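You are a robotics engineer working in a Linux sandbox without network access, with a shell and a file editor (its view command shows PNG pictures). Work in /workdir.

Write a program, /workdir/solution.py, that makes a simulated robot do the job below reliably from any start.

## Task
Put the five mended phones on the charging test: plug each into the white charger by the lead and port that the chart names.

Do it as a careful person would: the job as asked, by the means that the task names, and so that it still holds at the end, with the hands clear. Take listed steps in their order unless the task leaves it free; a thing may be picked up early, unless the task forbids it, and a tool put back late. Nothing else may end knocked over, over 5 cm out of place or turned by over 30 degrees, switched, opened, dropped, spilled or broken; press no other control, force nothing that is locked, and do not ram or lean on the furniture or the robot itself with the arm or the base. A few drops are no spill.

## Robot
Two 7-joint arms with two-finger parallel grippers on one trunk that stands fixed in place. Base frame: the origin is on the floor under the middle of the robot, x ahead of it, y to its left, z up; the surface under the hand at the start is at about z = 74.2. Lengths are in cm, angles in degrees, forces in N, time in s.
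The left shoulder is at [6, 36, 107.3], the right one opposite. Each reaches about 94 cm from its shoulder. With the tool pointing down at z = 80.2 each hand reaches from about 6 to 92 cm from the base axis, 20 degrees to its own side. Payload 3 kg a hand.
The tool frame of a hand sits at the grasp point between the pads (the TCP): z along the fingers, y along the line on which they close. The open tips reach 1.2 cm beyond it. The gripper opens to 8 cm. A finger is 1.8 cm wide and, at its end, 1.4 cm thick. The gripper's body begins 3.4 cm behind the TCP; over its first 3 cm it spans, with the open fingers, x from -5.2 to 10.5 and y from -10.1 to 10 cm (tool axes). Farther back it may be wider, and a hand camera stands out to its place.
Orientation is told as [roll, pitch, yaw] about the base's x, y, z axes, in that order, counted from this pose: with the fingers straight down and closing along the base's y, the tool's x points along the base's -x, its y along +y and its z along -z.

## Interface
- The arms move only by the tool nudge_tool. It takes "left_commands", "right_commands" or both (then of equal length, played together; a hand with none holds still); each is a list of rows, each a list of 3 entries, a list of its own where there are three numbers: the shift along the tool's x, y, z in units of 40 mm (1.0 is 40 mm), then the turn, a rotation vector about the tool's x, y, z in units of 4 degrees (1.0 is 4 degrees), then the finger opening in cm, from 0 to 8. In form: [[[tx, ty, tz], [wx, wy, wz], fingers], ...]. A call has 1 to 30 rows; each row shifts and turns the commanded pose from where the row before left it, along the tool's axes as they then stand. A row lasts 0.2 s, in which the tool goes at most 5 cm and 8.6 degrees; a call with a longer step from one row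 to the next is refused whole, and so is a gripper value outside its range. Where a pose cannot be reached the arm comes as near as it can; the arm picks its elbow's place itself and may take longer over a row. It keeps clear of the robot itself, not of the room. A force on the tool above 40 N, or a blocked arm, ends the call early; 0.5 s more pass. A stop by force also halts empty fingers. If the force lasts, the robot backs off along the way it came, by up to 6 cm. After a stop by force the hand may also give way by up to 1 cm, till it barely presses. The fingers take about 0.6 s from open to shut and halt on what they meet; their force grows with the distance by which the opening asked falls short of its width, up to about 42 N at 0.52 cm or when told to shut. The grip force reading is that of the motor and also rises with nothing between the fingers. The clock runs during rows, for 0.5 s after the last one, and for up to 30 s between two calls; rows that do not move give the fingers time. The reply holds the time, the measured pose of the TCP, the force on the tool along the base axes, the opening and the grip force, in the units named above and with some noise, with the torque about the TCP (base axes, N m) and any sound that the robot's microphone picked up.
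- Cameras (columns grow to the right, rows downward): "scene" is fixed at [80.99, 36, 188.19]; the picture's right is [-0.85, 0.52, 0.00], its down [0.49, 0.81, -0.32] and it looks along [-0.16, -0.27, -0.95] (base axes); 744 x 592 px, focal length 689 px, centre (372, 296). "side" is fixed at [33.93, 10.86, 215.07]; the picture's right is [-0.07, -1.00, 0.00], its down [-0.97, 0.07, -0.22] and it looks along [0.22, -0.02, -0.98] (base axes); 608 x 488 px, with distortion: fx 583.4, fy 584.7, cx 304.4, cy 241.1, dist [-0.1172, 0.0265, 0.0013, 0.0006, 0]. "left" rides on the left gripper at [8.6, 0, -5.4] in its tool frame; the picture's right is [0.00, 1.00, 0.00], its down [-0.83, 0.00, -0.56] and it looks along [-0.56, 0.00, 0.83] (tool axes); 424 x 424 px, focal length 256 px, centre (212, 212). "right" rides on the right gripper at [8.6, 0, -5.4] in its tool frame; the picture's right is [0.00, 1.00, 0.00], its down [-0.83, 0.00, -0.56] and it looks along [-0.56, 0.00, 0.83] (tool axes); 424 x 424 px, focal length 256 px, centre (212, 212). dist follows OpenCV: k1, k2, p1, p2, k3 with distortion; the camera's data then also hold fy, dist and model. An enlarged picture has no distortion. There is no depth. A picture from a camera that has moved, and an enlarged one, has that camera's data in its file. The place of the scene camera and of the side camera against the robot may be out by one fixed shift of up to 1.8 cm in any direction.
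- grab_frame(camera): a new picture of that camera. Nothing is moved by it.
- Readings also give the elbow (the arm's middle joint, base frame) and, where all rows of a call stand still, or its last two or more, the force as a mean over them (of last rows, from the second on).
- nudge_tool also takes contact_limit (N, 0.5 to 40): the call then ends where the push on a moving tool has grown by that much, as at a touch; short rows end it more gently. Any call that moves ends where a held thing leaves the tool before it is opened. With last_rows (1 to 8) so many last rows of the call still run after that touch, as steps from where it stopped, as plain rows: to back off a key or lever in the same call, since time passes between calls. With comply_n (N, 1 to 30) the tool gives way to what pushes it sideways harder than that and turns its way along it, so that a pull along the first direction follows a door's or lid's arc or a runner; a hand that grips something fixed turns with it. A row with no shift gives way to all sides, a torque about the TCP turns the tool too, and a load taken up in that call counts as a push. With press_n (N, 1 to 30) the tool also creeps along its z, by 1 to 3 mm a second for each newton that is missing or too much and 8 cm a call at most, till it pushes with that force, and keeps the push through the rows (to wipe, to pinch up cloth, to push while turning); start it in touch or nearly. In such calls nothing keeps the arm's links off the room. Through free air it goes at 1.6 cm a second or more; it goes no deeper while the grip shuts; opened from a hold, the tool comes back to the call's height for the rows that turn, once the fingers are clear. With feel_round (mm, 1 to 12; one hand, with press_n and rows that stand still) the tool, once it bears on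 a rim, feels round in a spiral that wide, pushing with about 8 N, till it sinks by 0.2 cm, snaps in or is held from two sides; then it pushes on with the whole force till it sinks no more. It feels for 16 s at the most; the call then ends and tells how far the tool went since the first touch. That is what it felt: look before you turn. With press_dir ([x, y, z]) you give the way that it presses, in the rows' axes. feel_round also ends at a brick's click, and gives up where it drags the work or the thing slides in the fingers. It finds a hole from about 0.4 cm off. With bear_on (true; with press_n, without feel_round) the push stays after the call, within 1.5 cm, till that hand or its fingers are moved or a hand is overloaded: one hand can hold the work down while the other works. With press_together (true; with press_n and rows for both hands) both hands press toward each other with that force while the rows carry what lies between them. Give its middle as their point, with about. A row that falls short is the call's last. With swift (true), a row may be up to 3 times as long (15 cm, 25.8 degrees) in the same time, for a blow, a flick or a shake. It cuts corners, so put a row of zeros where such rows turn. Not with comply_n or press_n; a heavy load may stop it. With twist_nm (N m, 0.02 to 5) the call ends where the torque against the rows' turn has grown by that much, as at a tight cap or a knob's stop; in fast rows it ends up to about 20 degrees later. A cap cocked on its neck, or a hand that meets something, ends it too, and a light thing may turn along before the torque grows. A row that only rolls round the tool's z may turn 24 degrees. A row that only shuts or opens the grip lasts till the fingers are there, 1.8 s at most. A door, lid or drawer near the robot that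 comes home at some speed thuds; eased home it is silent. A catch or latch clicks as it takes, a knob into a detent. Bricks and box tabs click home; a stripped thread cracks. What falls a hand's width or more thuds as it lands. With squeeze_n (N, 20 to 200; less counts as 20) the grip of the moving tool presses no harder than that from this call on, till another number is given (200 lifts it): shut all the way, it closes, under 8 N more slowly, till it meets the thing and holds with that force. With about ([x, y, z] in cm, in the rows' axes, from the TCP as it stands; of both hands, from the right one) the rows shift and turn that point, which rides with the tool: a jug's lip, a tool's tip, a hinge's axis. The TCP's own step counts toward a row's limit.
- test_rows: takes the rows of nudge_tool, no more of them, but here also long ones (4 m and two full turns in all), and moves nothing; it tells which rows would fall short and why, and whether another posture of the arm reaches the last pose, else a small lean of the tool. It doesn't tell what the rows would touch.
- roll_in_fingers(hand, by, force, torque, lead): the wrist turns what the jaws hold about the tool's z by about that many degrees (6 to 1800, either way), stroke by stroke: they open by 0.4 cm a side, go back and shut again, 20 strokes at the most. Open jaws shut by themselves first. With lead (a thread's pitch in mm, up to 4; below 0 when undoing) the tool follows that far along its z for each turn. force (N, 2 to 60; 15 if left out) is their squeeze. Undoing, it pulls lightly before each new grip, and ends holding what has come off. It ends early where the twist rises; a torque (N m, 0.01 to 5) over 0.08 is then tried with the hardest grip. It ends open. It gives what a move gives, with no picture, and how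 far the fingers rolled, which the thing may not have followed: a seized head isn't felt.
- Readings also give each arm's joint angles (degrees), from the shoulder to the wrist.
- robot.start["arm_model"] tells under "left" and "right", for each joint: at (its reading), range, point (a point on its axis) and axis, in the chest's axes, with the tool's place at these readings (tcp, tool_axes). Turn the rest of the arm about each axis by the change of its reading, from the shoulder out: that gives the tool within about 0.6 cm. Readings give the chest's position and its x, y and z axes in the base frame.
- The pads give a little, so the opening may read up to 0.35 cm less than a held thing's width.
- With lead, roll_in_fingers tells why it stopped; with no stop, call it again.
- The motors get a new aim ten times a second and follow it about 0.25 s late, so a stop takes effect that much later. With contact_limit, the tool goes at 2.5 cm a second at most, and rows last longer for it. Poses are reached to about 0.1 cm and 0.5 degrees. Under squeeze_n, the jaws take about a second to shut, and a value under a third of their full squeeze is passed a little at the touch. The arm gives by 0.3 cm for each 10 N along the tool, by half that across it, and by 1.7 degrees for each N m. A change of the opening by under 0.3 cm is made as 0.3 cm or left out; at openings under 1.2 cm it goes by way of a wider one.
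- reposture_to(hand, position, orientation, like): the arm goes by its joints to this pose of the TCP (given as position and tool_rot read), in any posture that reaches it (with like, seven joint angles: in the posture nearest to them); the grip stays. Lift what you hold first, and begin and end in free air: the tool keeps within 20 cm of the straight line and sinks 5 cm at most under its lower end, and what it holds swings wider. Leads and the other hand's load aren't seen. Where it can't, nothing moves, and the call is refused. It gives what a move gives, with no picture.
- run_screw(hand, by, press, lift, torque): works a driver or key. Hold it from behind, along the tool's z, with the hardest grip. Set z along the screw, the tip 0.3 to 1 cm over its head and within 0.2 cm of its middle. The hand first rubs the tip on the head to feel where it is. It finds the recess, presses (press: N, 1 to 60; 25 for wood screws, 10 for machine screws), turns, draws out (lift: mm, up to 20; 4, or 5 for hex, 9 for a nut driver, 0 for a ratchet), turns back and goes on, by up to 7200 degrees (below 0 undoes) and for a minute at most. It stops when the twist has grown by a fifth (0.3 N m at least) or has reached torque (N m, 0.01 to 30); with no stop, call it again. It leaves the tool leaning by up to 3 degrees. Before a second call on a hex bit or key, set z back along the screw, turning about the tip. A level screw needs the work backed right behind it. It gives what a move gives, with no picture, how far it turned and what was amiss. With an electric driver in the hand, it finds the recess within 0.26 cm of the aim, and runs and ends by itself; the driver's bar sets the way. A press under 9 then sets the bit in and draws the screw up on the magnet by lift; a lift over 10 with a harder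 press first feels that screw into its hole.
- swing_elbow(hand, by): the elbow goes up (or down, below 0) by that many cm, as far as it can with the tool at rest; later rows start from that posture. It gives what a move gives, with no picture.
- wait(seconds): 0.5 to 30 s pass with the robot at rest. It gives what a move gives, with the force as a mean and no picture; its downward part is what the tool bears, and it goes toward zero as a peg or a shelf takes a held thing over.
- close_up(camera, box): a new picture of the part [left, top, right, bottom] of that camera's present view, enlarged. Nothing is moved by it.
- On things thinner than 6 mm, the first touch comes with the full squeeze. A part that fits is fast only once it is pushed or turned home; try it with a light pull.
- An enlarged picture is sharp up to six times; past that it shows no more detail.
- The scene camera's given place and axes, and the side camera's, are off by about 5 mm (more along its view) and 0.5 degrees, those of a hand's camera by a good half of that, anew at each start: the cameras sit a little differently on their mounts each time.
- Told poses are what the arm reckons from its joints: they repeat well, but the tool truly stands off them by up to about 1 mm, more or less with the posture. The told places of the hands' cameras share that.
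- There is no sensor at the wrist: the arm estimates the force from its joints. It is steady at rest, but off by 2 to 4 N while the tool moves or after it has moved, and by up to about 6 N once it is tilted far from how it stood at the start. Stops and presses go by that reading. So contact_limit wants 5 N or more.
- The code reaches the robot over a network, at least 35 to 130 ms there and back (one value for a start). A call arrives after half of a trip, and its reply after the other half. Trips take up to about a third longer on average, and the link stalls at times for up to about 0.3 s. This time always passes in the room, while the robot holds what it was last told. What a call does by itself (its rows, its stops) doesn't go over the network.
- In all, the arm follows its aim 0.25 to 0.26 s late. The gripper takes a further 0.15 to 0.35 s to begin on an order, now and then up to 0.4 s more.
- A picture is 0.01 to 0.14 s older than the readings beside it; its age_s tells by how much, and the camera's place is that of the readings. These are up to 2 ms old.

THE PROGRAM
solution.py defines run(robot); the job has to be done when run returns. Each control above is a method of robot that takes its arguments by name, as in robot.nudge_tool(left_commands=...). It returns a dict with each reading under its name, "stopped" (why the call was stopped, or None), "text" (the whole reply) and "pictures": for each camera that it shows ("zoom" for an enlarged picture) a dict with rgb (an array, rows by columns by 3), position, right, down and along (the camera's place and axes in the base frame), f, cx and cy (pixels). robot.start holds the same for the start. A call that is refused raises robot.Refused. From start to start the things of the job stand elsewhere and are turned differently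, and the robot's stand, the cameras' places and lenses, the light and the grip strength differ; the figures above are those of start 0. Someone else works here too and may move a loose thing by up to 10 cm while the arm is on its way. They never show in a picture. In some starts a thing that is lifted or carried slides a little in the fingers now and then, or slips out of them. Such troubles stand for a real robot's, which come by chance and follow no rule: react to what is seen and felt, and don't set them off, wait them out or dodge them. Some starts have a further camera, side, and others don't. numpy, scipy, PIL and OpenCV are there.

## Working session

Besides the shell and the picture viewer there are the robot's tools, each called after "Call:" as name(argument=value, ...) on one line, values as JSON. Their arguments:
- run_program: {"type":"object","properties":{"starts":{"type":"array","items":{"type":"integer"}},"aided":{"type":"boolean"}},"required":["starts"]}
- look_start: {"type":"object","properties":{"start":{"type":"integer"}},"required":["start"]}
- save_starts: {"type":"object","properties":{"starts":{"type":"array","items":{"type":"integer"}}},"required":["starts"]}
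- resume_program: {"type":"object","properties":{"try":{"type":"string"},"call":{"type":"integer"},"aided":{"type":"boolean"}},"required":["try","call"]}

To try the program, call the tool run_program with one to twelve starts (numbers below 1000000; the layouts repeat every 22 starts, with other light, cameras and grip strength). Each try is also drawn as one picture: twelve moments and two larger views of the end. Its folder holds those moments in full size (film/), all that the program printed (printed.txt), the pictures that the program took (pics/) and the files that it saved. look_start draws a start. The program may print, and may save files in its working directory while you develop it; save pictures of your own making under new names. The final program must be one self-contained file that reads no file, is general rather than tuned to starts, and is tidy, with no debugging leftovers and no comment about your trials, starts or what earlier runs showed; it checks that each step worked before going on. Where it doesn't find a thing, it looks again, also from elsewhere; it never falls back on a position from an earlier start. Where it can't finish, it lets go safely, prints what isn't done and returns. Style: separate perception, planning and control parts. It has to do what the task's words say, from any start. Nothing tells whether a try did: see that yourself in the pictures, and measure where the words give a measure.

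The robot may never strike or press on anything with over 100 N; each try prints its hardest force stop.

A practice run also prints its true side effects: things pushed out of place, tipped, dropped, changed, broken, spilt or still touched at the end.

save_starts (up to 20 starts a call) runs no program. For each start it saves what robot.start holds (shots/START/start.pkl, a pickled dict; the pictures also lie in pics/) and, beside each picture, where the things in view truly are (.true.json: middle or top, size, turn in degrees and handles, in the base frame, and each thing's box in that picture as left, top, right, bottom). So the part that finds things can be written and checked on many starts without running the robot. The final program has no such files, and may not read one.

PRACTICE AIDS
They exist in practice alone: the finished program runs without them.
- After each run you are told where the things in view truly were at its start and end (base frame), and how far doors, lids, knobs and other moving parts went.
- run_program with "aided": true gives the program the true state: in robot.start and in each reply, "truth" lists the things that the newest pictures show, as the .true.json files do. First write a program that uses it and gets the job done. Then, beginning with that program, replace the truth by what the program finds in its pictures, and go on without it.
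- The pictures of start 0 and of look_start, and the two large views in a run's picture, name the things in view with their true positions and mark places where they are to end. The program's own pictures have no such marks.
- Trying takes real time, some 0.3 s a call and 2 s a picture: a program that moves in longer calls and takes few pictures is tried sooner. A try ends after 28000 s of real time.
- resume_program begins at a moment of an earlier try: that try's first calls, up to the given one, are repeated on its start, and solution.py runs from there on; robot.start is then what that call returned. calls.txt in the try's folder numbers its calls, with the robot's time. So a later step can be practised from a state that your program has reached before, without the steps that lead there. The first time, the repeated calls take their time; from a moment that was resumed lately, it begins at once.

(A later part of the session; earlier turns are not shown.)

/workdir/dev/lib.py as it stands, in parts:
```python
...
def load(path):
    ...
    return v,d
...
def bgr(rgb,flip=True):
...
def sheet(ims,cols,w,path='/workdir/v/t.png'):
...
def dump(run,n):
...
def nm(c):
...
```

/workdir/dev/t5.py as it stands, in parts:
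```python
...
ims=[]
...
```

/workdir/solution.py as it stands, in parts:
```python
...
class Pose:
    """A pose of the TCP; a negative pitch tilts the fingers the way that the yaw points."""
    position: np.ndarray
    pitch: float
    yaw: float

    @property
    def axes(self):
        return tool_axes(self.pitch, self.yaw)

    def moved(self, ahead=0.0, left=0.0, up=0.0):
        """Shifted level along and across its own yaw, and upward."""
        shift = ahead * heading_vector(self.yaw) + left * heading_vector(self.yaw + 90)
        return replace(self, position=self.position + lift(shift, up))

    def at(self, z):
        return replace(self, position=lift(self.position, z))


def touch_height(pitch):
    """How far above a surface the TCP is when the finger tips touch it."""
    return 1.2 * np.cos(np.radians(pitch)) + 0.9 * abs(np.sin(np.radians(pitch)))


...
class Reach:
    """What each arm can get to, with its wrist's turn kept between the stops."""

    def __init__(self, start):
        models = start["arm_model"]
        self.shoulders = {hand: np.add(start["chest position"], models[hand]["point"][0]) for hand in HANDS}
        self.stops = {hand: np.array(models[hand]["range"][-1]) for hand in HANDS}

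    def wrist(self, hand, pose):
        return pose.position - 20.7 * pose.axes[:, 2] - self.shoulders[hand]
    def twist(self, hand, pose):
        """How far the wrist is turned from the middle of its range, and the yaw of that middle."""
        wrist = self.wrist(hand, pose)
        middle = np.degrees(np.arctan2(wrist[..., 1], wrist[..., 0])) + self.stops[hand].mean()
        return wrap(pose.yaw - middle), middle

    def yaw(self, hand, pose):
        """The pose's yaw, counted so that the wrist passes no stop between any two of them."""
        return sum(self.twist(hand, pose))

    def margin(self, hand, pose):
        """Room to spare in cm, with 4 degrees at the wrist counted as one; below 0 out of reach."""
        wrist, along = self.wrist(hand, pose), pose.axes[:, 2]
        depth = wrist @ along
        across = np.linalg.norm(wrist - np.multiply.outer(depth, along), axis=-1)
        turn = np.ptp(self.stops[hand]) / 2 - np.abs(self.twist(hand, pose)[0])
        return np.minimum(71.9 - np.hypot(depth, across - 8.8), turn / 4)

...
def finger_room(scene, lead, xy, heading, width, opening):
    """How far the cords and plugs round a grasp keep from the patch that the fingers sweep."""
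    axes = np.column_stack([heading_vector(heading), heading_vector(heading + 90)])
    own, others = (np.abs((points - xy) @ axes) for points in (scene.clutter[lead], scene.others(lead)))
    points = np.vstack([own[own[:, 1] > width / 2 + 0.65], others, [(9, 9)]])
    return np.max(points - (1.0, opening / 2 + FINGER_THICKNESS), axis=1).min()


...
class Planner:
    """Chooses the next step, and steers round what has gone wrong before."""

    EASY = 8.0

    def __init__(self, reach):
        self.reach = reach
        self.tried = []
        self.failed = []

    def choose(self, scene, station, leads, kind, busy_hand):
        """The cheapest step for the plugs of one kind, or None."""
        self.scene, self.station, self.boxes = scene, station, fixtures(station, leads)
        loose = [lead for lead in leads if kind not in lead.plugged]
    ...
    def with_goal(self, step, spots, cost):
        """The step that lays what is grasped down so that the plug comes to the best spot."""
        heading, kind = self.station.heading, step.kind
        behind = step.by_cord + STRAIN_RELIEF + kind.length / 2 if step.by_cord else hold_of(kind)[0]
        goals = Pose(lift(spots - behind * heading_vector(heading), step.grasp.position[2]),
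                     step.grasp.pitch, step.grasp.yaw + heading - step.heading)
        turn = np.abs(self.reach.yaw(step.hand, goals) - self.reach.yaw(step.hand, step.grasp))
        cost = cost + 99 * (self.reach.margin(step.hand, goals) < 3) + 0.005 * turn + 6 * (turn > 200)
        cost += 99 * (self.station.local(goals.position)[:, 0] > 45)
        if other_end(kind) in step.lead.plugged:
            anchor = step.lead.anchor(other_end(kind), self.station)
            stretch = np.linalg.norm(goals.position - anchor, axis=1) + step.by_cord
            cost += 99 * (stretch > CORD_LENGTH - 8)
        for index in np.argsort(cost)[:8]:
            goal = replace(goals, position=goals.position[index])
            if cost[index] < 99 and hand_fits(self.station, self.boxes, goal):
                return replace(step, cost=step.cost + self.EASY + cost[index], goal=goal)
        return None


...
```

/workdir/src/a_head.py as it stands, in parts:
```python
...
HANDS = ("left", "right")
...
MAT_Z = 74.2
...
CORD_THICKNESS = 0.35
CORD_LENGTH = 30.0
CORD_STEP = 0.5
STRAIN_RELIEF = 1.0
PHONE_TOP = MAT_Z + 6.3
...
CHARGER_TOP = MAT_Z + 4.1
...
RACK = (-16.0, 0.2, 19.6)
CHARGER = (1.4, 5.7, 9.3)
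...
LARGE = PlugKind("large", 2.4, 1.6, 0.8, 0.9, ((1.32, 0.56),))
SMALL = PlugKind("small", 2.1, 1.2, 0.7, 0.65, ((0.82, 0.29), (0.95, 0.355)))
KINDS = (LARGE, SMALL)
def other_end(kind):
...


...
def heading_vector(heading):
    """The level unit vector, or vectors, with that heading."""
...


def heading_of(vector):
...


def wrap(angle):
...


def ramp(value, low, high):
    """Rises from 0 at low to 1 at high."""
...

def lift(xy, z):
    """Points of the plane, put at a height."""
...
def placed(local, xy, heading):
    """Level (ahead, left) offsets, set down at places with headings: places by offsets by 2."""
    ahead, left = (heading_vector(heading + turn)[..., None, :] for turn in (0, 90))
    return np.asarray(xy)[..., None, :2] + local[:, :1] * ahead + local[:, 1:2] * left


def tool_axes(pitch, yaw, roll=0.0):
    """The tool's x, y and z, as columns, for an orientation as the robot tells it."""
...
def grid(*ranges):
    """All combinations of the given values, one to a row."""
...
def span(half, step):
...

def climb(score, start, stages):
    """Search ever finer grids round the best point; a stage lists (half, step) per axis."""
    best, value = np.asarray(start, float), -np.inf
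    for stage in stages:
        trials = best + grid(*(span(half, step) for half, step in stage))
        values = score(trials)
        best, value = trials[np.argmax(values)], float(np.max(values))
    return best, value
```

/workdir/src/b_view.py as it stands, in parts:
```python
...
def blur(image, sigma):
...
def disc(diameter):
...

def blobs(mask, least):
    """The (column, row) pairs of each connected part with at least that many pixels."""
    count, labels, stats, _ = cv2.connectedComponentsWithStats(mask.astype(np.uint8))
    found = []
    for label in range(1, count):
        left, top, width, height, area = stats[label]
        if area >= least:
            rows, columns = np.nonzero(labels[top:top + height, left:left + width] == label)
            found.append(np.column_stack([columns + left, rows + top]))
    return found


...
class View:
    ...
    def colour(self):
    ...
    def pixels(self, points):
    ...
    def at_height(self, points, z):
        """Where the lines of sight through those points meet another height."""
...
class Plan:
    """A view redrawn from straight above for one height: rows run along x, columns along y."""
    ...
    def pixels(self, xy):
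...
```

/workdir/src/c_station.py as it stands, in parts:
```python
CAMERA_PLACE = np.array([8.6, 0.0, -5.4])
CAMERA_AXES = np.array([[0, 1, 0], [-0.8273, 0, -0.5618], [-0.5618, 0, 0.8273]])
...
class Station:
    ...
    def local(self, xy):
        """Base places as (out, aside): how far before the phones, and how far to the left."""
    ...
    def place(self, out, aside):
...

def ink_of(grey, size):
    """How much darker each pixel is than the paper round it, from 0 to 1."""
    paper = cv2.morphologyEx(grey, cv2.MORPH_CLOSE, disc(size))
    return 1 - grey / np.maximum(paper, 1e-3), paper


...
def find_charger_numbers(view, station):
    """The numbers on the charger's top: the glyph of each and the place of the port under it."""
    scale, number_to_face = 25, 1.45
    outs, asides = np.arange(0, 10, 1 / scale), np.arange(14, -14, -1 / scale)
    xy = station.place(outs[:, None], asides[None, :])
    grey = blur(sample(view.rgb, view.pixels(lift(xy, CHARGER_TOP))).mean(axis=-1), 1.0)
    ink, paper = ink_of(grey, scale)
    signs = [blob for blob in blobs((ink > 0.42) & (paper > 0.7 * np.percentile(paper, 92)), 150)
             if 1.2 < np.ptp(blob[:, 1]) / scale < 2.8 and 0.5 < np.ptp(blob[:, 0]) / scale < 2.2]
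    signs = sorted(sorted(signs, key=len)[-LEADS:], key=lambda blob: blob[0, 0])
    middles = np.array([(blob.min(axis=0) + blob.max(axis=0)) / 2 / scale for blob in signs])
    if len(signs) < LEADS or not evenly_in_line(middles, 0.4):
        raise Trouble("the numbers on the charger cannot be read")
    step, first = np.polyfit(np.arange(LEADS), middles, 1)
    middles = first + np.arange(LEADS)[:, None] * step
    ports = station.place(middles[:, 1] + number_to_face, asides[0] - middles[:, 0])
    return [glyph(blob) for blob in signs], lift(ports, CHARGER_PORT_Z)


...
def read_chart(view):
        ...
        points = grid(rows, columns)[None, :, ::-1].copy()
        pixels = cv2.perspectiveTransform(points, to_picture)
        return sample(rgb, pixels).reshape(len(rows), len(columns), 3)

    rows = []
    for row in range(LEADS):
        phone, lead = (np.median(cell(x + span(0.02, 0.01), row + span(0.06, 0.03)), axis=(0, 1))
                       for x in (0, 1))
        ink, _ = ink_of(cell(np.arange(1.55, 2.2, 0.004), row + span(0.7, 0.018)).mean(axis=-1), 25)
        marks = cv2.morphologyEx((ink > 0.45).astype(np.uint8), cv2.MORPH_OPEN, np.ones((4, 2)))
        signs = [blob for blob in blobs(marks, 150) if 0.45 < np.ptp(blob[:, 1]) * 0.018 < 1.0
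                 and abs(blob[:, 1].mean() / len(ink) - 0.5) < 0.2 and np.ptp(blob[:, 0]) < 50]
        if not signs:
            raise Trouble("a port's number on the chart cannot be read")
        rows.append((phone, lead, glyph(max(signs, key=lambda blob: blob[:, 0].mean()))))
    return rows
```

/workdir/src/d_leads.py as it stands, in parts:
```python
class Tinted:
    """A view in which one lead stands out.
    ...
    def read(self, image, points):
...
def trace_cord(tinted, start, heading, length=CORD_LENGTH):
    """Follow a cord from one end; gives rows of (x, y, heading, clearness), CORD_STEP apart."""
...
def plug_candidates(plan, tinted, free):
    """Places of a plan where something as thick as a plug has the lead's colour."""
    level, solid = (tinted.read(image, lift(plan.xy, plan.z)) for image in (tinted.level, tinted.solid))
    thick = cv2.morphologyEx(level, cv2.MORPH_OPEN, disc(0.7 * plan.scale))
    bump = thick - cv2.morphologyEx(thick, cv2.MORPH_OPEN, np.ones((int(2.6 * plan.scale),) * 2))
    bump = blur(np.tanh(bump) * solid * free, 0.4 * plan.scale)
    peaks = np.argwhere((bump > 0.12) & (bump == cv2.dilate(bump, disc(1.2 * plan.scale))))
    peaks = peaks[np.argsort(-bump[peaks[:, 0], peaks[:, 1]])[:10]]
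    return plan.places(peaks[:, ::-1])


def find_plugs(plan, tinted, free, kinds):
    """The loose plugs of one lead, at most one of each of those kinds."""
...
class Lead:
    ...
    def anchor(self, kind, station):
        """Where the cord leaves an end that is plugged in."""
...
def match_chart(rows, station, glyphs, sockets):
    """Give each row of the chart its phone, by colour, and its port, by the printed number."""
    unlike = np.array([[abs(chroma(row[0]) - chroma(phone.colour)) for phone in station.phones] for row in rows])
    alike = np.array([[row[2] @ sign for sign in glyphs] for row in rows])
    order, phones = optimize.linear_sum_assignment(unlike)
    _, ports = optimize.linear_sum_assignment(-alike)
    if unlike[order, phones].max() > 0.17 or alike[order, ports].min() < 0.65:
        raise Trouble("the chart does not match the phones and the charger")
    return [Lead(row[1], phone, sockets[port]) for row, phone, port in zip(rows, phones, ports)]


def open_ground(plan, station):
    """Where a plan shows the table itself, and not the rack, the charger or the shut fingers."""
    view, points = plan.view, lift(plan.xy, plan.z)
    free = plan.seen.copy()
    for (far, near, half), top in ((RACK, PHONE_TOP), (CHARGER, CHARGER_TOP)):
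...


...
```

View /workdir/v/t.png

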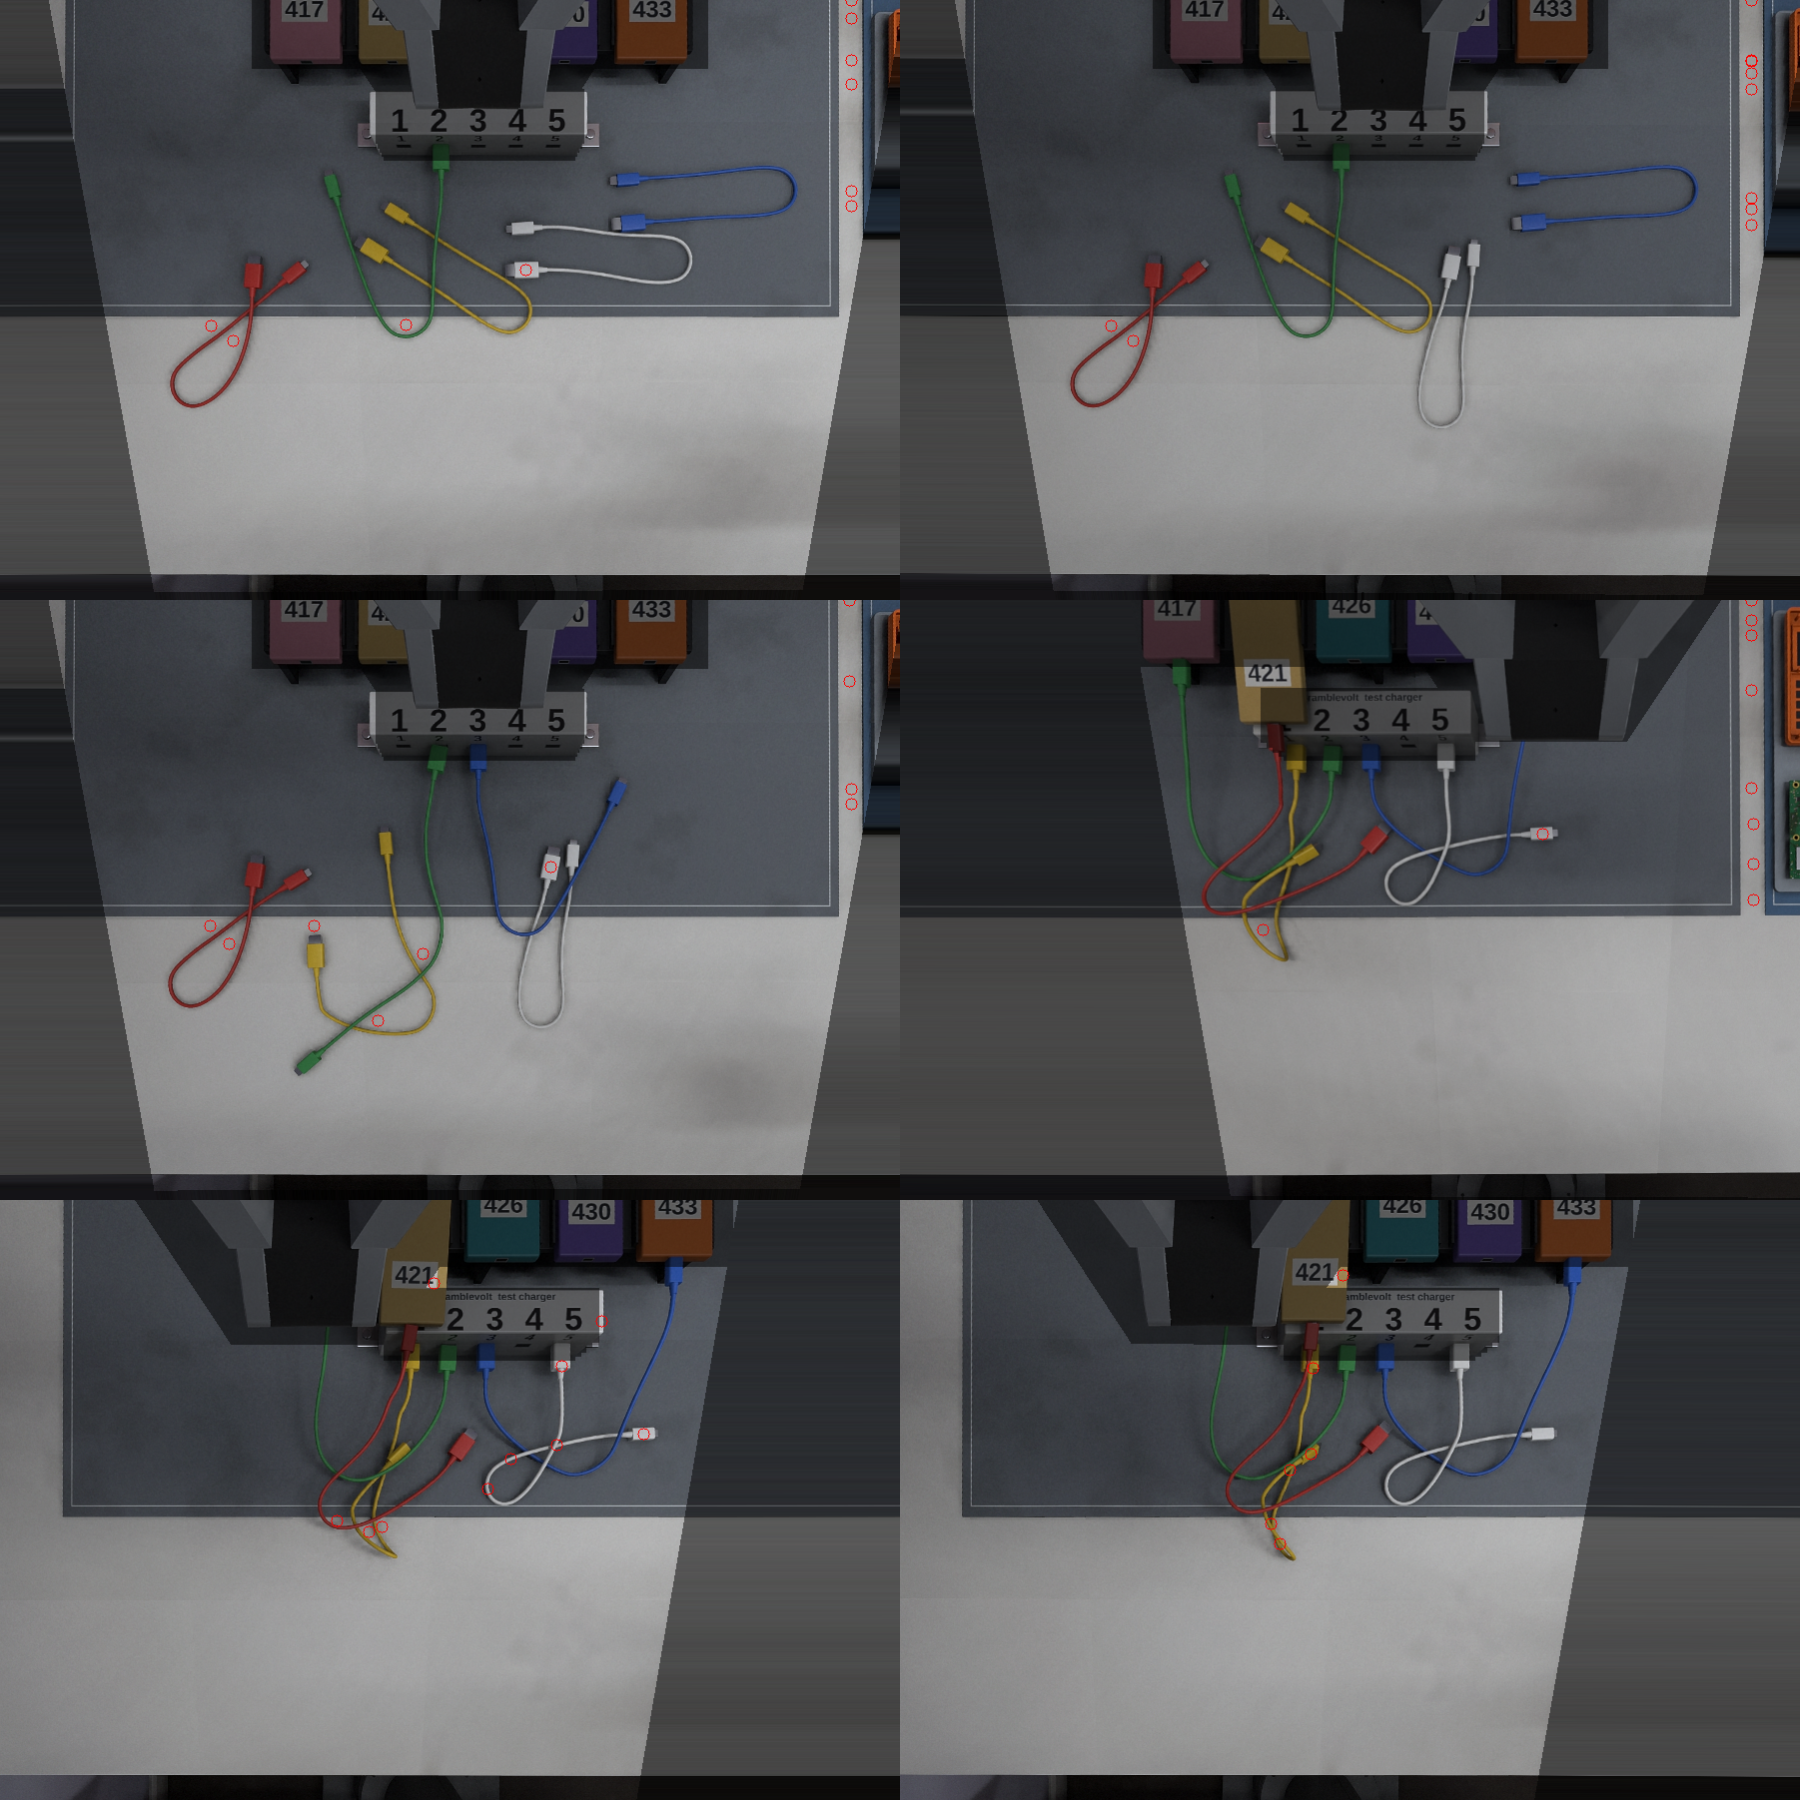

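```bash
cd /workdir; rm -rf runs/018_start27/pics
python - <<'EOF'
import re
def sub(path,old,new,count=1):
    s=open(path).read(); assert old in s,(path,old); open(path,'w').write(s.replace(old,new,count))
# head
sub('src/a_head.py','''    ahead, left = (heading_vector(heading + turn)[..., None, :] for turn in (0, 90))''','''    ahead, left = (heading_vector(heading + turn)[..., None, :] for turn in (0, 90))''')
# station
sub('src/c_station.py','''def ink_of(grey, size):
    """How much darker each pixel is than the paper round it, from 0 to 1."""
    paper = cv2.morphologyEx(grey, cv2.MORPH_CLOSE, disc(size))''','''def ink_of(grey, size):
    """How much darker each pixel is than the paper to its left and right, from 0 to 1."""
    paper = cv2.morphologyEx(grey, cv2.MORPH_CLOSE, np.ones((1, size), np.uint8))''')
sub('src/c_station.py','''    ink, paper = ink_of(grey, scale)
    signs = [blob for blob in blobs((ink > 0.42) & (paper > 0.7 * np.percentile(paper, 92)), 150)''','''    ink, paper = ink_of(grey, 2 * scale + 1)
    signs = [blob for blob in blobs((ink > 0.42) & (paper > 0.7 * np.percentile(paper, 92)), 150)''')
sub('src/c_station.py','''.mean(axis=-1), 25)
        marks''','''.mean(axis=-1), 55)
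        marks''')
sub('src/d_leads.py','''alike[order, ports].min() < 0.65''','''np.sort(alike[order, ports])[1] < 0.8''')
sub('src/d_leads.py','''    """Places of a plan where something as thick as a plug has the lead's colour."""
    level, solid = (tinted.read(image, lift(plan.xy, plan.z)) for image in (tinted.level, tinted.solid))
    thick = cv2.morphologyEx(level, cv2.MORPH_OPEN, disc(0.7 * plan.scale))
    bump = thick - cv2.morphologyEx(thick, cv2.MORPH_OPEN, np.ones((int(2.6 * plan.scale),) * 2))
    bump = blur(np.tanh(bump) * solid * free, 0.4 * plan.scale)''','''    """Places of a plan where something as thick and as short as a plug has the lead's colour."""
    level, solid = (tinted.read(image, lift(plan.xy, plan.z)) for image in (tinted.level, tinted.solid))
    thick = cv2.morphologyEx(level, cv2.MORPH_OPEN, disc(0.7 * plan.scale))
    long = np.max([cv2.morphologyEx(thick, cv2.MORPH_OPEN, stroke(5 * plan.scale, heading))
                   for heading in np.arange(0, 180, 22.5)], axis=0)
    bump = blur(np.tanh(thick - long) * solid * free, 0.4 * plan.scale)''')
sub('src/b_view.py','''def blobs(mask, least):''','''def stroke(length, heading):
    half = int(length / 2)
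    mask = np.zeros((2 * half + 1,) * 2, np.uint8)
    mask[tuple(half + np.round(np.outer(heading_vector(heading), span(half, 1))).astype(int))] = 1
    return mask


def blobs(mask, least):''')
s=open('src/d_leads.py').read()
i=s.index('def open_ground')
s=s[:i]+'''def fixed_boxes(station, leads):
    """The rack, the charger and the plugs in their ports, as (far, near, right, left, top)."""
    boxes = [(*RACK[:2], -RACK[2], RACK[2], PHONE_TOP),
             (*CHARGER[:2], -CHARGER[2], CHARGER[2], CHARGER_TOP)]
    for lead in leads:
        for kind, port in lead.plugged.items():
            out, aside = station.local(port)
            boxes.append((out, out + kind.length + STRAIN_RELIEF, aside - 0.8, aside + 0.8, port[2] + 0.4))
    return boxes


def open_ground(plan, station, leads):
    """Where a plan shows the table itself, and not what is fixed on it or the shut fingers."""
    view, points = plan.view, lift(plan.xy, plan.z)
    free = plan.seen.copy()
    for far, near, right, left, top in fixed_boxes(station, leads):
        for z in np.linspace(plan.z, top, 5) if top == CHARGER_TOP else [top]:
            out, aside = np.moveaxis(station.local(view.at_height(points, z)), -1, 0)
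            free &= np.maximum.reduce([far - out, out - near, right - aside, aside - left]) > 0.45
    rays = (points - view.position) @ view.axes.T @ CAMERA_AXES
    _, y, z = np.moveaxis(CAMERA_PLACE + rays * (0.9 - CAMERA_PLACE[0]) / np.minimum(rays[..., :1], -1e-3), -1, 0)
    return free & ((z > 1.3) | (np.abs(y) > 2.1 - 0.4 * z))


class Scene:
    """How the leads lie.

    plugs, cords and hidden are kept by (lead, kind) for the loose ends. A cord has rows of
    (x, y, heading toward the plug, clearness, length to the plug), and hidden has such rows
    for where it does not show. clutter has the points of each lead.
    """

    def __init__(self, view, station, leads):
        corners = station.place(np.array([50, 50, -10, -10]), np.array([-42, 48, -42, 48]))
        plan = Plan(view, MAT_Z + 0.5, corners.min(axis=0), corners.max(axis=0), 10)
        free = open_ground(plan, station, leads)
        self.plugs, self.cords, self.hidden, self.clutter = {}, {}, {}, {}
        for lead in leads:
            self.add(lead, Tinted(view, lead.colour), plan, free, station)

    def add(self, lead, tinted, plan, free, station):
        z = MAT_Z + CORD_THICKNESS / 2
        loose = [kind for kind in KINDS if kind not in lead.plugged]
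        plugs = find_plugs(plan, tinted, free, loose) if loose else {}
        traces = {kind: trace_cord(tinted, plug.tail, plug.heading + 180) for kind, plug in plugs.items()}
        for kind in lead.plugged:
            start = tinted.view.at_height(lead.anchor(kind, station), z)
            traces[kind] = trace_cord(tinted, start[:2], station.heading + 180)
        for kind in loose:
            if kind in plugs:
                self.plugs[lead, kind] = plugs[kind]
                rows = traces[kind]
                cord = np.column_stack([rows + (0, 0, 180, 0), CORD_STEP * np.arange(len(rows))])
            else:
                rows = traces.get(other_end(kind), np.empty((0, 4)))
                cord = np.column_stack([rows, CORD_LENGTH - CORD_STEP * np.arange(len(rows))])
            fine = np.linspace(cord[:-1], cord[1:], 5, endpoint=False).reshape(-1, 5)
            self.cords[lead, kind] = cord
            self.hidden[lead, kind] = fine[tinted.read(tinted.solid, lift(fine, z)) < 0.3] if len(fine) else fine
        points = [np.empty((0, 2))]
        for rows in traces.values():
            points += list(placed(grid(span(0.17, 0.17), span(0.15, 0.15)), rows[:, :2], rows[:, 2]))
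        for kind, plug in plugs.items():
            body = grid(np.arange(-kind.length / 2, kind.length / 2 + kind.metal, 0.2), span(kind.width / 2, 0.2))
            points.append(placed(body, plug.xy, plug.heading))
        if not tinted.white:
            xy = plan.xy[::2, ::2]
            mask = (tinted.read(tinted.solid, lift(xy, plan.z)) > 0.9) & free[::2, ::2]
            points += [xy[blob[:, 1], blob[:, 0]] for blob in blobs(mask, 12)]
        self.clutter[lead] = np.vstack(points)

    def others(self, lead):
        """The points of all leads but this one."""
        return np.vstack([points for owner, points in self.clutter.items() if owner is not lead])

    def burden(self, lead, kind):
        """About how many other cords lie on this one; those near its plug count most."""
        hidden = self.hidden[lead, kind]
        covered = hidden[distances(hidden[:, :2], self.others(lead)) < 0.4]
        return min(ramp(covered[:, 4], 28, 14).sum() / 4, 3)


'''
open('src/d_leads.py','w').write(s)
sub('src/a_head.py','''def climb(score''','''def distances(points, others):
    """How far each point is from the nearest of the others; endless if there are none."""
    return cKDTree(others).query(points)[0]


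def climb(score''')
EOF
python - <<'EOF'
import numpy as np
from scipy.spatial import cKDTree
print(cKDTree(np.empty((0,2))).query(np.zeros((3,2)))[0], cKDTree(np.zeros((2,2))).query(np.empty((0,2)))[0])
EOF
cat > src/f_plan.py <<'EOF'
# ========================================================================== planning

GRASP_PITCH = -15.0
CORD_OPENING = 1.4
FINGER_THICKNESS = 1.45


@dataclass(frozen=True)
class Pose:
    """A pose of the TCP; a negative pitch tilts the fingers the way that the yaw points."""
    position: np.ndarray
    pitch: float
    yaw: float

    @property
    def axes(self):
        return tool_axes(self.pitch, self.yaw)

    @property
    def along(self):
        pitch = np.radians(self.pitch)
        return lift(-np.sin(pitch) * heading_vector(self.yaw), -np.cos(pitch))

    def moved(self, ahead=0.0, left=0.0, up=0.0):
        """Shifted level along and across its own yaw, and upward."""
        shift = ahead * heading_vector(self.yaw) + left * heading_vector(self.yaw + 90)
        return replace(self, position=self.position + lift(shift, up))

    def toward(self, heading, distance):
        return replace(self, position=self.position + lift(distance * heading_vector(heading), 0))

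    def at(self, z):
        return replace(self, position=lift(self.position, z))


REST = {"left": Pose(np.array([32.0, 39.0, 138.0]), 0.0, 0.0),
        "right": Pose(np.array([32.0, -45.0, 138.0]), 0.0, 0.0)}


def touch_height(pitch):
    """How far above a surface the TCP is when the finger tips touch it."""
    return 1.2 * np.cos(np.radians(pitch)) + 0.9 * abs(np.sin(np.radians(pitch)))


def hold_of(kind):
    """Where the middle of a plug's body lies from the TCP, ahead and up, when held to plug in."""
    return 1.62 - kind.length / 2, kind.height / 2 - touch_height(GRASP_PITCH) - 0.06


def plug_grasp(kind, middle, heading):
    """The pose that holds a level plug, whose body has that middle, for plugging in."""
    ahead, up = hold_of(kind)
    return Pose(np.asarray(middle), GRASP_PITCH, heading).moved(-ahead, up=-up)


def seated_grasp(kind, port, heading):
    return plug_grasp(kind, port, heading).moved(-kind.length / 2)


@dataclass(frozen=True)
class Grip:
    """How the hand stands to what it takes: its pitch, its turn, and how far back the TCP is."""
    pitch: float
    turn: float
    back: float

    def pose(self, xy, heading):
        return Pose(lift(xy, MAT_Z + touch_height(self.pitch)), self.pitch, heading + self.turn).moved(-self.back)


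CARRYING_GRIPS = [Grip(pitch, turn, -1.2 * np.sin(np.radians(pitch)))
                  for turn in (0.0, 180.0) for pitch in (GRASP_PITCH, 0.0)]


def plugging_grip(kind):
    return Grip(GRASP_PITCH, 0.0, hold_of(kind)[0])


class Reach:
    """What each arm can get to, with its wrist's turn kept between the stops."""

    def __init__(self, start):
        models = start["arm_model"]
        self.shoulders = {hand: np.add(start["chest position"], models[hand]["point"][0]) for hand in HANDS}
        self.stops = {hand: np.array(models[hand]["range"][-1]) for hand in HANDS}

    def wrist(self, hand, pose):
        return pose.position - 20.7 * pose.along - self.shoulders[hand]

    def twist(self, hand, pose):
        """How far the wrist is turned from the middle of its range, and the yaw of that middle."""
        wrist = self.wrist(hand, pose)
        middle = np.degrees(np.arctan2(wrist[..., 1], wrist[..., 0])) + self.stops[hand].mean()
        return wrap(pose.yaw - middle), middle

    def yaw(self, hand, pose):
        """The pose's yaw, counted so that the wrist passes no stop between any two of them."""
        return sum(self.twist(hand, pose))

    def margin(self, hand, pose):
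        """Room to spare in cm, with 4 degrees at the wrist counted as one; below 0 out of reach."""
        wrist, along = self.wrist(hand, pose), pose.along
        depth = np.sum(wrist * along, axis=-1)
        across = np.linalg.norm(wrist - depth[..., None] * along, axis=-1)
        turn = np.ptp(self.stops[hand]) / 2 - np.abs(self.twist(hand, pose)[0])
        resting = REST[HANDS[1 - HANDS.index(hand)]].position
        apart = np.linalg.norm(self.shoulders[hand] + wrist - resting, axis=-1)
        return np.minimum.reduce([71.9 - np.hypot(depth, across - 8.8), turn / 4, apart - 30])

    def best_hand(self, pose, liked=None):
        return max(HANDS, key=lambda hand: min(self.margin(hand, pose), 6) + (hand == liked))


def box_points(xs, ys, zs):
    return grid(*(np.linspace(a, b, int(abs(b - a) / 1.5) + 2) for a, b in (xs, ys, zs)))


HAND_POINTS = np.vstack([
    box_points((-0.9, 0.9), (-2.7, 2.7), (1.2, 0)),
    box_points((-1.3, 1.3), (-3.9, 3.9), (-1.5, -3.4)),
    box_points((-1.9, 1.9), (-10.2, 10.2), (-3.4, -4.5)),
    box_points((-3.2, 3.2), (-10.2, 10.2), (-5.5, -7)),
    box_points((-5.2, -2.5), (-1.7, 1.7), (-3.8, -6.5)),
    box_points((6.8, 11.8), (-2.2, 2.2), (-3.8, -6.5)),
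    grid(np.array([-9, 9]), np.array([-9, 9]), np.array([-21])),
])


def obstacles(station, leads):
    """The boxes that the hand must not meet, with the feet, the chart, the wall and the next bench."""
    boxes = fixed_boxes(station, leads)
    boxes += [(far, near, right - 2, left + 2, MAT_Z + 0.8) for far, near, right, left, _ in boxes[:2]]
    boxes += [(-99, RACK[0] + 3, -99, 99, 150), (-99, 99, 52, 99, 150), (-99, 23, -99, -38, MAT_Z + 3.5)]
    for out, aside in station.local([phone.front for phone in station.phones]):
        boxes.append((0, out, aside - 3.2, aside + 3.2, PHONE_TOP))
    return boxes


def loop_boxes(station, leads):
    """The boxes in which the cords of these leads hang once both of their ends are plugged in."""
    boxes = []
    for lead in leads:
        right, left = sorted(station.local(lead.port(kind, station))[1] for kind in KINDS)
        spread = max(1, 4 - (left - right) / 2)
        boxes += [(0, near, right - spread, left + spread, MAT_Z + height)
                  for near, height in ((9, 6.3), (13, 4.8), (21, 2.8))]
    return boxes


def hand_fits(station, boxes, pose):
    points = pose.position + HAND_POINTS @ pose.axes.T
    out, aside = station.local(points).T[:, :, None]
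    far, near, right, left, top = np.reshape(boxes, (-1, 5)).T
    return np.all(np.maximum.reduce([far - out, out - near, right - aside, aside - left, points[:, 2:] - top]) > 0.6)


def finger_room(scene, lead, xy, heading, width, opening):
    """How far the cords and plugs round a grasp keep from the patch that the fingers sweep."""
    axes = np.column_stack([heading_vector(heading), heading_vector(heading + 90)])
    own, others = (np.abs((points - xy) @ axes) for points in (scene.clutter[lead], scene.others(lead)))
    points = np.vstack([own[own[:, 1] > width / 2 + 0.65], others])
    return np.max(points - (1.0, opening / 2 + FINGER_THICKNESS), axis=1).min(initial=9)


def crowding(room):
    return 28 * ramp(room, 0.1, -0.4) + 2 * ramp(room, 1.0, 0.1)


@dataclass
class Step:
    """Take a lead at xy and plug it in, or lay it down at goal; by_cord is how far behind the plug."""
    cost: float
    lead: Lead
    kind: PlugKind
    hand: str
    grip: Grip
    xy: np.ndarray
    heading: float
    by_cord: float = 0.0
    goal: Pose = None

    @property
    def grasp(self):
        return self.grip.pose(self.xy, self.heading)


def cheapest(steps):
    return min(filter(None, steps), key=lambda step: step.cost, default=None)


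class Planner:
    """Chooses the next step, and steers round what has gone wrong before.

    Leads that lie on top, or before the charger, come first. A finished lead hangs in a loop
    that a hand could catch in, so all small plugs are laid clear of the loops before the first.
    """

    EASY = 8.0
    HOPELESS = 99.0

    def __init__(self, reach):
        self.reach = reach
        self.tried, self.failed = [], []

    def choose(self, scene, station, leads, kind, busy_hand):
        """The best step for the loose plugs of one kind, or None."""
        self.scene, self.station, self.leads, self.busy_hand = scene, station, leads, busy_hand
        self.boxes = obstacles(station, leads)
        self.loops = loop_boxes(station, [lead for lead in leads if SMALL in lead.plugged])
        loose = [lead for lead in leads if kind not in lead.plugged]
        direct = {lead: cheapest(self.plug_ins(lead, kind)) for lead in loose}
        awkward = [lead for lead in loose if not self.is_ready(direct[lead])]
        steps = [cheapest(self.shifts(lead, kind)) for lead in awkward]
        for lead, step in direct.items():
            too_soon = kind is SMALL and any(other is not lead for other in awkward)
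            steps.append(step and replace(step, cost=step.cost + 35 * too_soon))
        return cheapest(replace(step, cost=step.cost + self.rank(step.lead, kind)) for step in steps if step)

    def note(self, step, worked):
        self.tried.append((step.lead, step.kind, step.goal is None))
        if not worked:
            self.failed.append(step.xy)

    def is_ready(self, step):
        if step is None or step.cost > self.EASY:
            return False
        loops = loop_boxes(self.station, [lead for lead in self.leads if lead is not step.lead])
        return step.kind is LARGE or hand_fits(self.station, loops, step.grasp)

    def rank(self, lead, kind):
        """What it costs to deal with this lead before the others."""
        away = distances(self.station.place(15.0, 0.0), self.scene.cords[lead, kind][:, :2])
        return 5 * self.scene.burden(lead, kind) + (18 * ramp(away, 3, 16) if kind is LARGE else 0)

    def priced(self, step):
        tries = self.tried.count((step.lead, step.kind, step.goal is None))
        failures = sum(np.linalg.norm(xy - step.xy) < 1.5 for xy in self.failed)
        in_loop = not hand_fits(self.station, self.loops, step.grasp)
        extra = 3 * tries + 12 * failures + in_loop * (25 if step.goal else 6) + 0.4 * (step.hand != self.busy_hand)
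        return replace(step, cost=step.cost + extra)

    def plugging_hands(self, lead, kind):
        seated = seated_grasp(kind, lead.port(kind, self.station), self.station.heading)
        margins = {hand: self.reach.margin(hand, seated) for hand in HANDS}
        return [hand for hand in HANDS if margins[hand] >= min(2.5, max(margins.values()))]

    def allowed(self, hand, pose):
        return (min(self.reach.margin(hand, pose), self.reach.margin(hand, pose.moved(up=8))) > 1
                and hand_fits(self.station, self.boxes, pose))

    def plug_grasps(self, lead, kind, hands, grips):
        plug = self.scene.plugs.get((lead, kind))
        if plug is None:
            return []
        room = finger_room(self.scene, lead, plug.xy, plug.heading, kind.width, kind.width + 0.8)
        cost = crowding(room) + 10 * ramp(plug.score, 0.7, 0.5)
        steps = [Step(cost, lead, kind, hand, grip, plug.xy, plug.heading) for hand, grip in product(hands, grips)]
        return [step for step in steps if self.allowed(step.hand, step.grasp)]

    def cord_grasps(self, lead, kind):
        cord, steps = self.scene.cords[lead, kind], []
        for index in range(2, len(cord) - 2, 2):
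            piece, xy, length = cord[index - 2:index + 3], cord[index, :2], cord[index, 4]
            if 1.9 < length < 22 and piece[:, 3].min() > 0.25:
                heading = heading_of(heading_vector(piece[:, 2]).sum(axis=0))
                room = finger_room(self.scene, lead, xy, heading, CORD_THICKNESS, CORD_OPENING)
                steps += [Step(2 + 0.7 * length + crowding(room), lead, kind, hand, grip, xy, heading, length)
                          for hand, grip in product(HANDS, CARRYING_GRIPS)]
        return [step for step in steps if self.allowed(step.hand, step.grasp)]

    def plug_ins(self, lead, kind):
        steps = self.plug_grasps(lead, kind, self.plugging_hands(lead, kind), [plugging_grip(kind)])
        return [self.priced(step) for step in steps]

    def shifts(self, lead, kind):
        spots, cost = self.spots(lead, kind)
        steps = self.plug_grasps(lead, kind, HANDS, CARRYING_GRIPS) + self.cord_grasps(lead, kind)
        return [self.priced(step) for step in (self.with_goal(step, spots, cost) for step in steps) if step]

    def spots(self, lead, kind):
        """Rows of (x, y, heading) where a plug could be laid, and how poor each is."""
        station, scene = self.station, self.scene
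        out, aside, turn = grid(np.arange(14.0, 38, 1.5), span(30, 1.5), span(80, 40)).T
        xy, heading = station.place(out, aside), station.heading + turn
        rest_of_lead = scene.cords.get((lead, other_end(kind)), np.empty((0, 5)))[:16, :2]
        body = placed(grid(span(2, 1), np.zeros(1)), xy, heading)
        room = distances(body, np.vstack([scene.others(lead), rest_of_lead])).min(axis=1)
        cost = 14 * ramp(room, 3.4, 0.8) + 2 * ramp(room, 6, 3.4)
        reach = np.max([self.reach.margin(hand, plugging_grip(kind).pose(xy, heading))
                        for hand in self.plugging_hands(lead, kind)], axis=0)
        cost += 6 * ramp(reach, 8, 2) + self.HOPELESS * (reach < 2)
        if (lead, kind) in scene.plugs:
            way = np.linalg.norm(xy - scene.plugs[lead, kind].xy, axis=1)
            cost += 0.07 * way * (kind is LARGE) + 6 * ramp(way, 5, 2)
        if kind is LARGE:
            cost += 0.12 * np.abs(out - 18) + np.abs(turn) / 30
        else:
            cost += self.lane_cost(lead, xy, heading)
        return np.column_stack([xy, heading]), cost

    def lane_cost(self, lead, xy, heading):
        """A small plug lies best beyond the loops, before its phone, its cord drawn out clear."""
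        station = self.station
        out, aside = station.local(xy).T
        socket, phone = (station.local(lead.port(kind, station))[1] for kind in KINDS)
        cost = 12 * ramp(np.maximum(out - 21, np.abs(aside) - 24), 5, 3) + 0.12 * np.abs(aside - 1.4 * phone)
        cost += 1.5 * ((heading - station.heading) * (phone - socket) < 0)
        start = station.place(CHARGER[1] + LARGE.length + STRAIN_RELIEF, socket)
        line = np.linspace(start, xy - 5 * heading_vector(heading), 14, axis=1)
        plugs = [plug.xy for (owner, _), plug in self.scene.plugs.items() if owner is not lead]
        passing = distances(line, np.reshape(plugs, (-1, 2))).min(axis=1)
        return cost + 7 * ramp(passing, 4.5, 2) + 0.25 * np.maximum(25 - np.linalg.norm(line[:, -1] - start, axis=1), 0)

    def with_goal(self, step, spots, cost):
        """The step that lays what is grasped down so that the plug comes to the best spot."""
        kind, heading = step.kind, spots[:, 2]
        behind = step.by_cord + STRAIN_RELIEF + kind.length / 2 if step.by_cord else 0
        xy = spots[:, :2] - behind * heading_vector(heading)
        goals = step.grip.pose(xy, heading)
        turn = np.abs(self.reach.yaw(step.hand, goals) - self.reach.yaw(step.hand, step.grasp))
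        cost = cost + 0.006 * turn + 6 * (turn > 200) + step.grip.turn / 360
        cost += self.HOPELESS * ((self.reach.margin(step.hand, goals) < 3) | (self.station.local(xy)[:, 0] > 40))
        if other_end(kind) in step.lead.plugged:
            bend = xy - (3 if step.by_cord else 5) * heading_vector(heading)
            stretch = np.linalg.norm(bend - step.lead.anchor(other_end(kind), self.station)[:2], axis=1)
            cost += self.HOPELESS * (stretch + step.by_cord > CORD_LENGTH - 5.5)
        for index in np.argsort(cost)[:8]:
            goal = step.grip.pose(xy[index], heading[index])
            if cost[index] < self.HOPELESS and hand_fits(self.station, self.boxes + self.loops, goal):
                return replace(step, cost=step.cost + self.EASY + cost[index], goal=goal)
        return None


EOF
cat > dev/t6.py <<'EOF'
exec(open('/workdir/dev/lib.py').read())
# planner on dumps: t6.py run n n n
start=pickle.load(open(sorted(glob.glob('/workdir/shots/*/start.pkl'))[0],'rb'))
reach=Reach(start); ims=[]
COL={'green':(0,255,0),'red':(0,0,255),'yellow':(0,255,255),'blue':(255,128,0),'white':(255,0,255)}
for a in sys.argv[1:]:
    run,n=a.split(':'); d=dump(run,int(n)); view,station,leads=d['view'],d['station'],d['leads']
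    t=time.time(); sc=Scene(view,station,leads); t1=time.time()
    kind=LARGE if any(LARGE not in l.plugged for l in leads) else SMALL
    pl=Planner(reach); step=pl.choose(sc,station,leads,kind,d['hand']); t2=time.time()
    def show(s): return s and f"{nm(s.lead.colour)} {s.hand[0]} c{s.cost:.1f} cord{s.by_cord} p{s.grip.pitch:.0f} t{s.grip.turn:.0f} "+(f"goal {station.local(s.goal.position).round(0)} {wrap(s.goal.yaw):.0f}" if s.goal else 'IN')
    print(a,f'{t1-t:.1f}s {t2-t1:.1f}s ->',show(step))
    for l in leads:
        if kind not in l.plugged:
            di=cheapest(pl.plug_ins(l,kind)); print('    ',nm(l.colour),'burden %.1f rank %.1f'%(sc.burden(l,kind),pl.rank(l,kind)),'ready' if pl.is_ready(di) else '',show(di),'|',show(cheapest(pl.shifts(l,kind))))
    corners = station.place(np.array([48, 48, -4, -4]), np.array([-40, 40, -40, 40]))
    plan = Plan(view, MAT_Z + 0.5, corners.min(axis=0), corners.max(axis=0), 10); im=bgr(plan.rgb,False)
    P=lambda xy:tuple(map(int,plan.pixels(xy)))
    for (l,k),p in sc.plugs.items(): cv2.arrowedLine(im,P(p.xy),P(p.ahead(3)),COL[nm(l.colour)],1)
    for (l,k),h in sc.hidden.items():
        if k is kind:
            for r in h: cv2.circle(im,P(r),2,COL[nm(l.colour)],-1)
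    if step:
        cv2.circle(im,P(step.xy),10,(0,128,255),2)
        if step.goal: cv2.arrowedLine(im,P(step.goal.position),P(step.goal.position[:2]+4*heading_vector(step.goal.yaw-step.grip.turn)),(0,128,255),3)
    ims.append(np.ascontiguousarray(im[::-1,::-1]))
sheet(ims,2,900)
EOF
python dev/t6.py 018_start27:1 018_start27:15 018_start27:23 018_start27:46 018_start25:1 018_start25:21
```

```text
[inf inf inf] []
018_start27:1 4.7s 0.5s -> yellow l c0.0 cord0.0 p-15 t0 IN
     green burden 0.0 rank 18.0 ready green l c0.2 cord0.0 p-15 t0 IN | green l c10.7 cord0.0 p-15 t0 goal [25. 11.] -0
     red burden 0.0 rank 18.0 ready red l c1.3 cord0.0 p-15 t0 IN | red l c11.1 cord0.0 p-15 t0 goal [25. 18.] -0
     yellow burden 0.0 rank 0.0 ready yellow l c0.0 cord0.0 p-15 t0 IN | yellow l c8.9 cord0.0 p-15 t0 goal [20.  9.] -0
     white burden 0.0 rank 5.8  white r c30.4 cord0.0 p-15 t0 IN | white r c13.4 cord2.0 p-15 t0 goal [ 26. -12.] -0
     blue burden 0.0 rank 18.0  None | blue l c17.9 cord5.0 p-15 t180 goal [31. 10.] 180
018_start27:15 4.0s 0.9s -> yellow l c20.1 cord2.0 p-15 t0 goal [20. 30.] -0
     red burden 0.0 rank 18.0  red l c18.8 cord0.0 p-15 t0 IN | red l c16.3 cord7.0 p-15 t0 goal [27. 30.] -0
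     yellow burden 1.0 rank 5.0  yellow l c30.0 cord0.0 p-15 t0 IN | yellow l c15.1 cord2.0 p-15 t0 goal [20. 30.] -0
     white burden 0.0 rank 6.6  white l c30.0 cord0.0 p-15 t0 IN | white r c17.2 cord8.0 p0 t0 goal [ 32. -17.] -0
     blue burden 0.0 rank 18.0  None | blue r c11.6 cord0.0 p-15 t0 goal [ 17. -16.] -40
018_start27:23 3.7s 0.2s -> yellow l c16.6 cord0.0 p-15 t0 IN
     red burden 0.0 rank 18.0 ready red l c7.7 cord0.0 p-15 t0 IN | red l c16.5 cord0.0 p-15 t0 goal [16. 28.] -0
     yellow burden 1.4 rank 16.6 ready yellow l c0.0 cord0.0 p-15 t0 IN | yellow l c9.5 cord0.0 p-15 t0 goal [16. 30.] -0
     white burden 1.2 rank 12.8  white l c30.0 cord0.0 p-15 t0 IN | white r c16.5 cord7.0 p0 t0 goal [ 28. -18.] -0
018_start27:46 2.8s 1.0s -> red l c11.6 cord0.0 p-15 t180 goal [26. 12.] -140
     green burden 1.0 rank 5.0  None | green l c9.7 cord0.0 p-15 t180 goal [26. 18.] -140
     red burden 0.0 rank 0.0  None | red l c11.6 cord0.0 p-15 t180 goal [26. 12.] -140
     yellow burden 3.0 rank 15.0  None | yellow l c47.4 cord4.0 p-15 t0 goal [27. -3.] -80
     white burden 2.5 rank 12.7  white l c30.0 cord0.0 p-15 t0 IN | white r c13.4 cord2.0 p-15 t180 goal [30. -7.] 100
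     blue burden 1.6 rank 7.9  blue r c0.4 cord0.0 p-15 t0 IN | blue l c8.8 cord0.0 p-15 t0 goal [ 26. -19.] -80
018_start25:1 4.5s 0.4s -> yellow l c8.8 cord0.0 p0 t0 goal [18. 15.] -0
     green burden 0.0 rank 18.0  None | green l c13.0 cord2.0 p-15 t0 goal [22. 24.] -0
     red burden 0.0 rank 15.7 ready red l c0.0 cord0.0 p-15 t0 IN | red l c10.0 cord0.0 p-15 t0 goal [22. 20.] -0
     yellow burden 0.0 rank 0.0  None | yellow l c8.8 cord0.0 p0 t0 goal [18. 15.] -0
     white burden 0.0 rank 18.0 ready white r c0.4 cord0.0 p-15 t0 IN | white r c9.8 cord0.0 p-15 t0 goal [ 19. -23.] -0
     blue burden 0.0 rank 10.0  None | blue r c24.5 cord14.0 p-15 t180 goal [ 33. -26.] 180
018_start25:21 3.5s 0.1s -> blue r c34.5 cord14.0 p-15 t180 goal [ 33. -26.] 180
     blue burden 0.0 rank 10.0  None | blue r c24.5 cord14.0 p-15 t180 goal [ 33. -26.] 180
```

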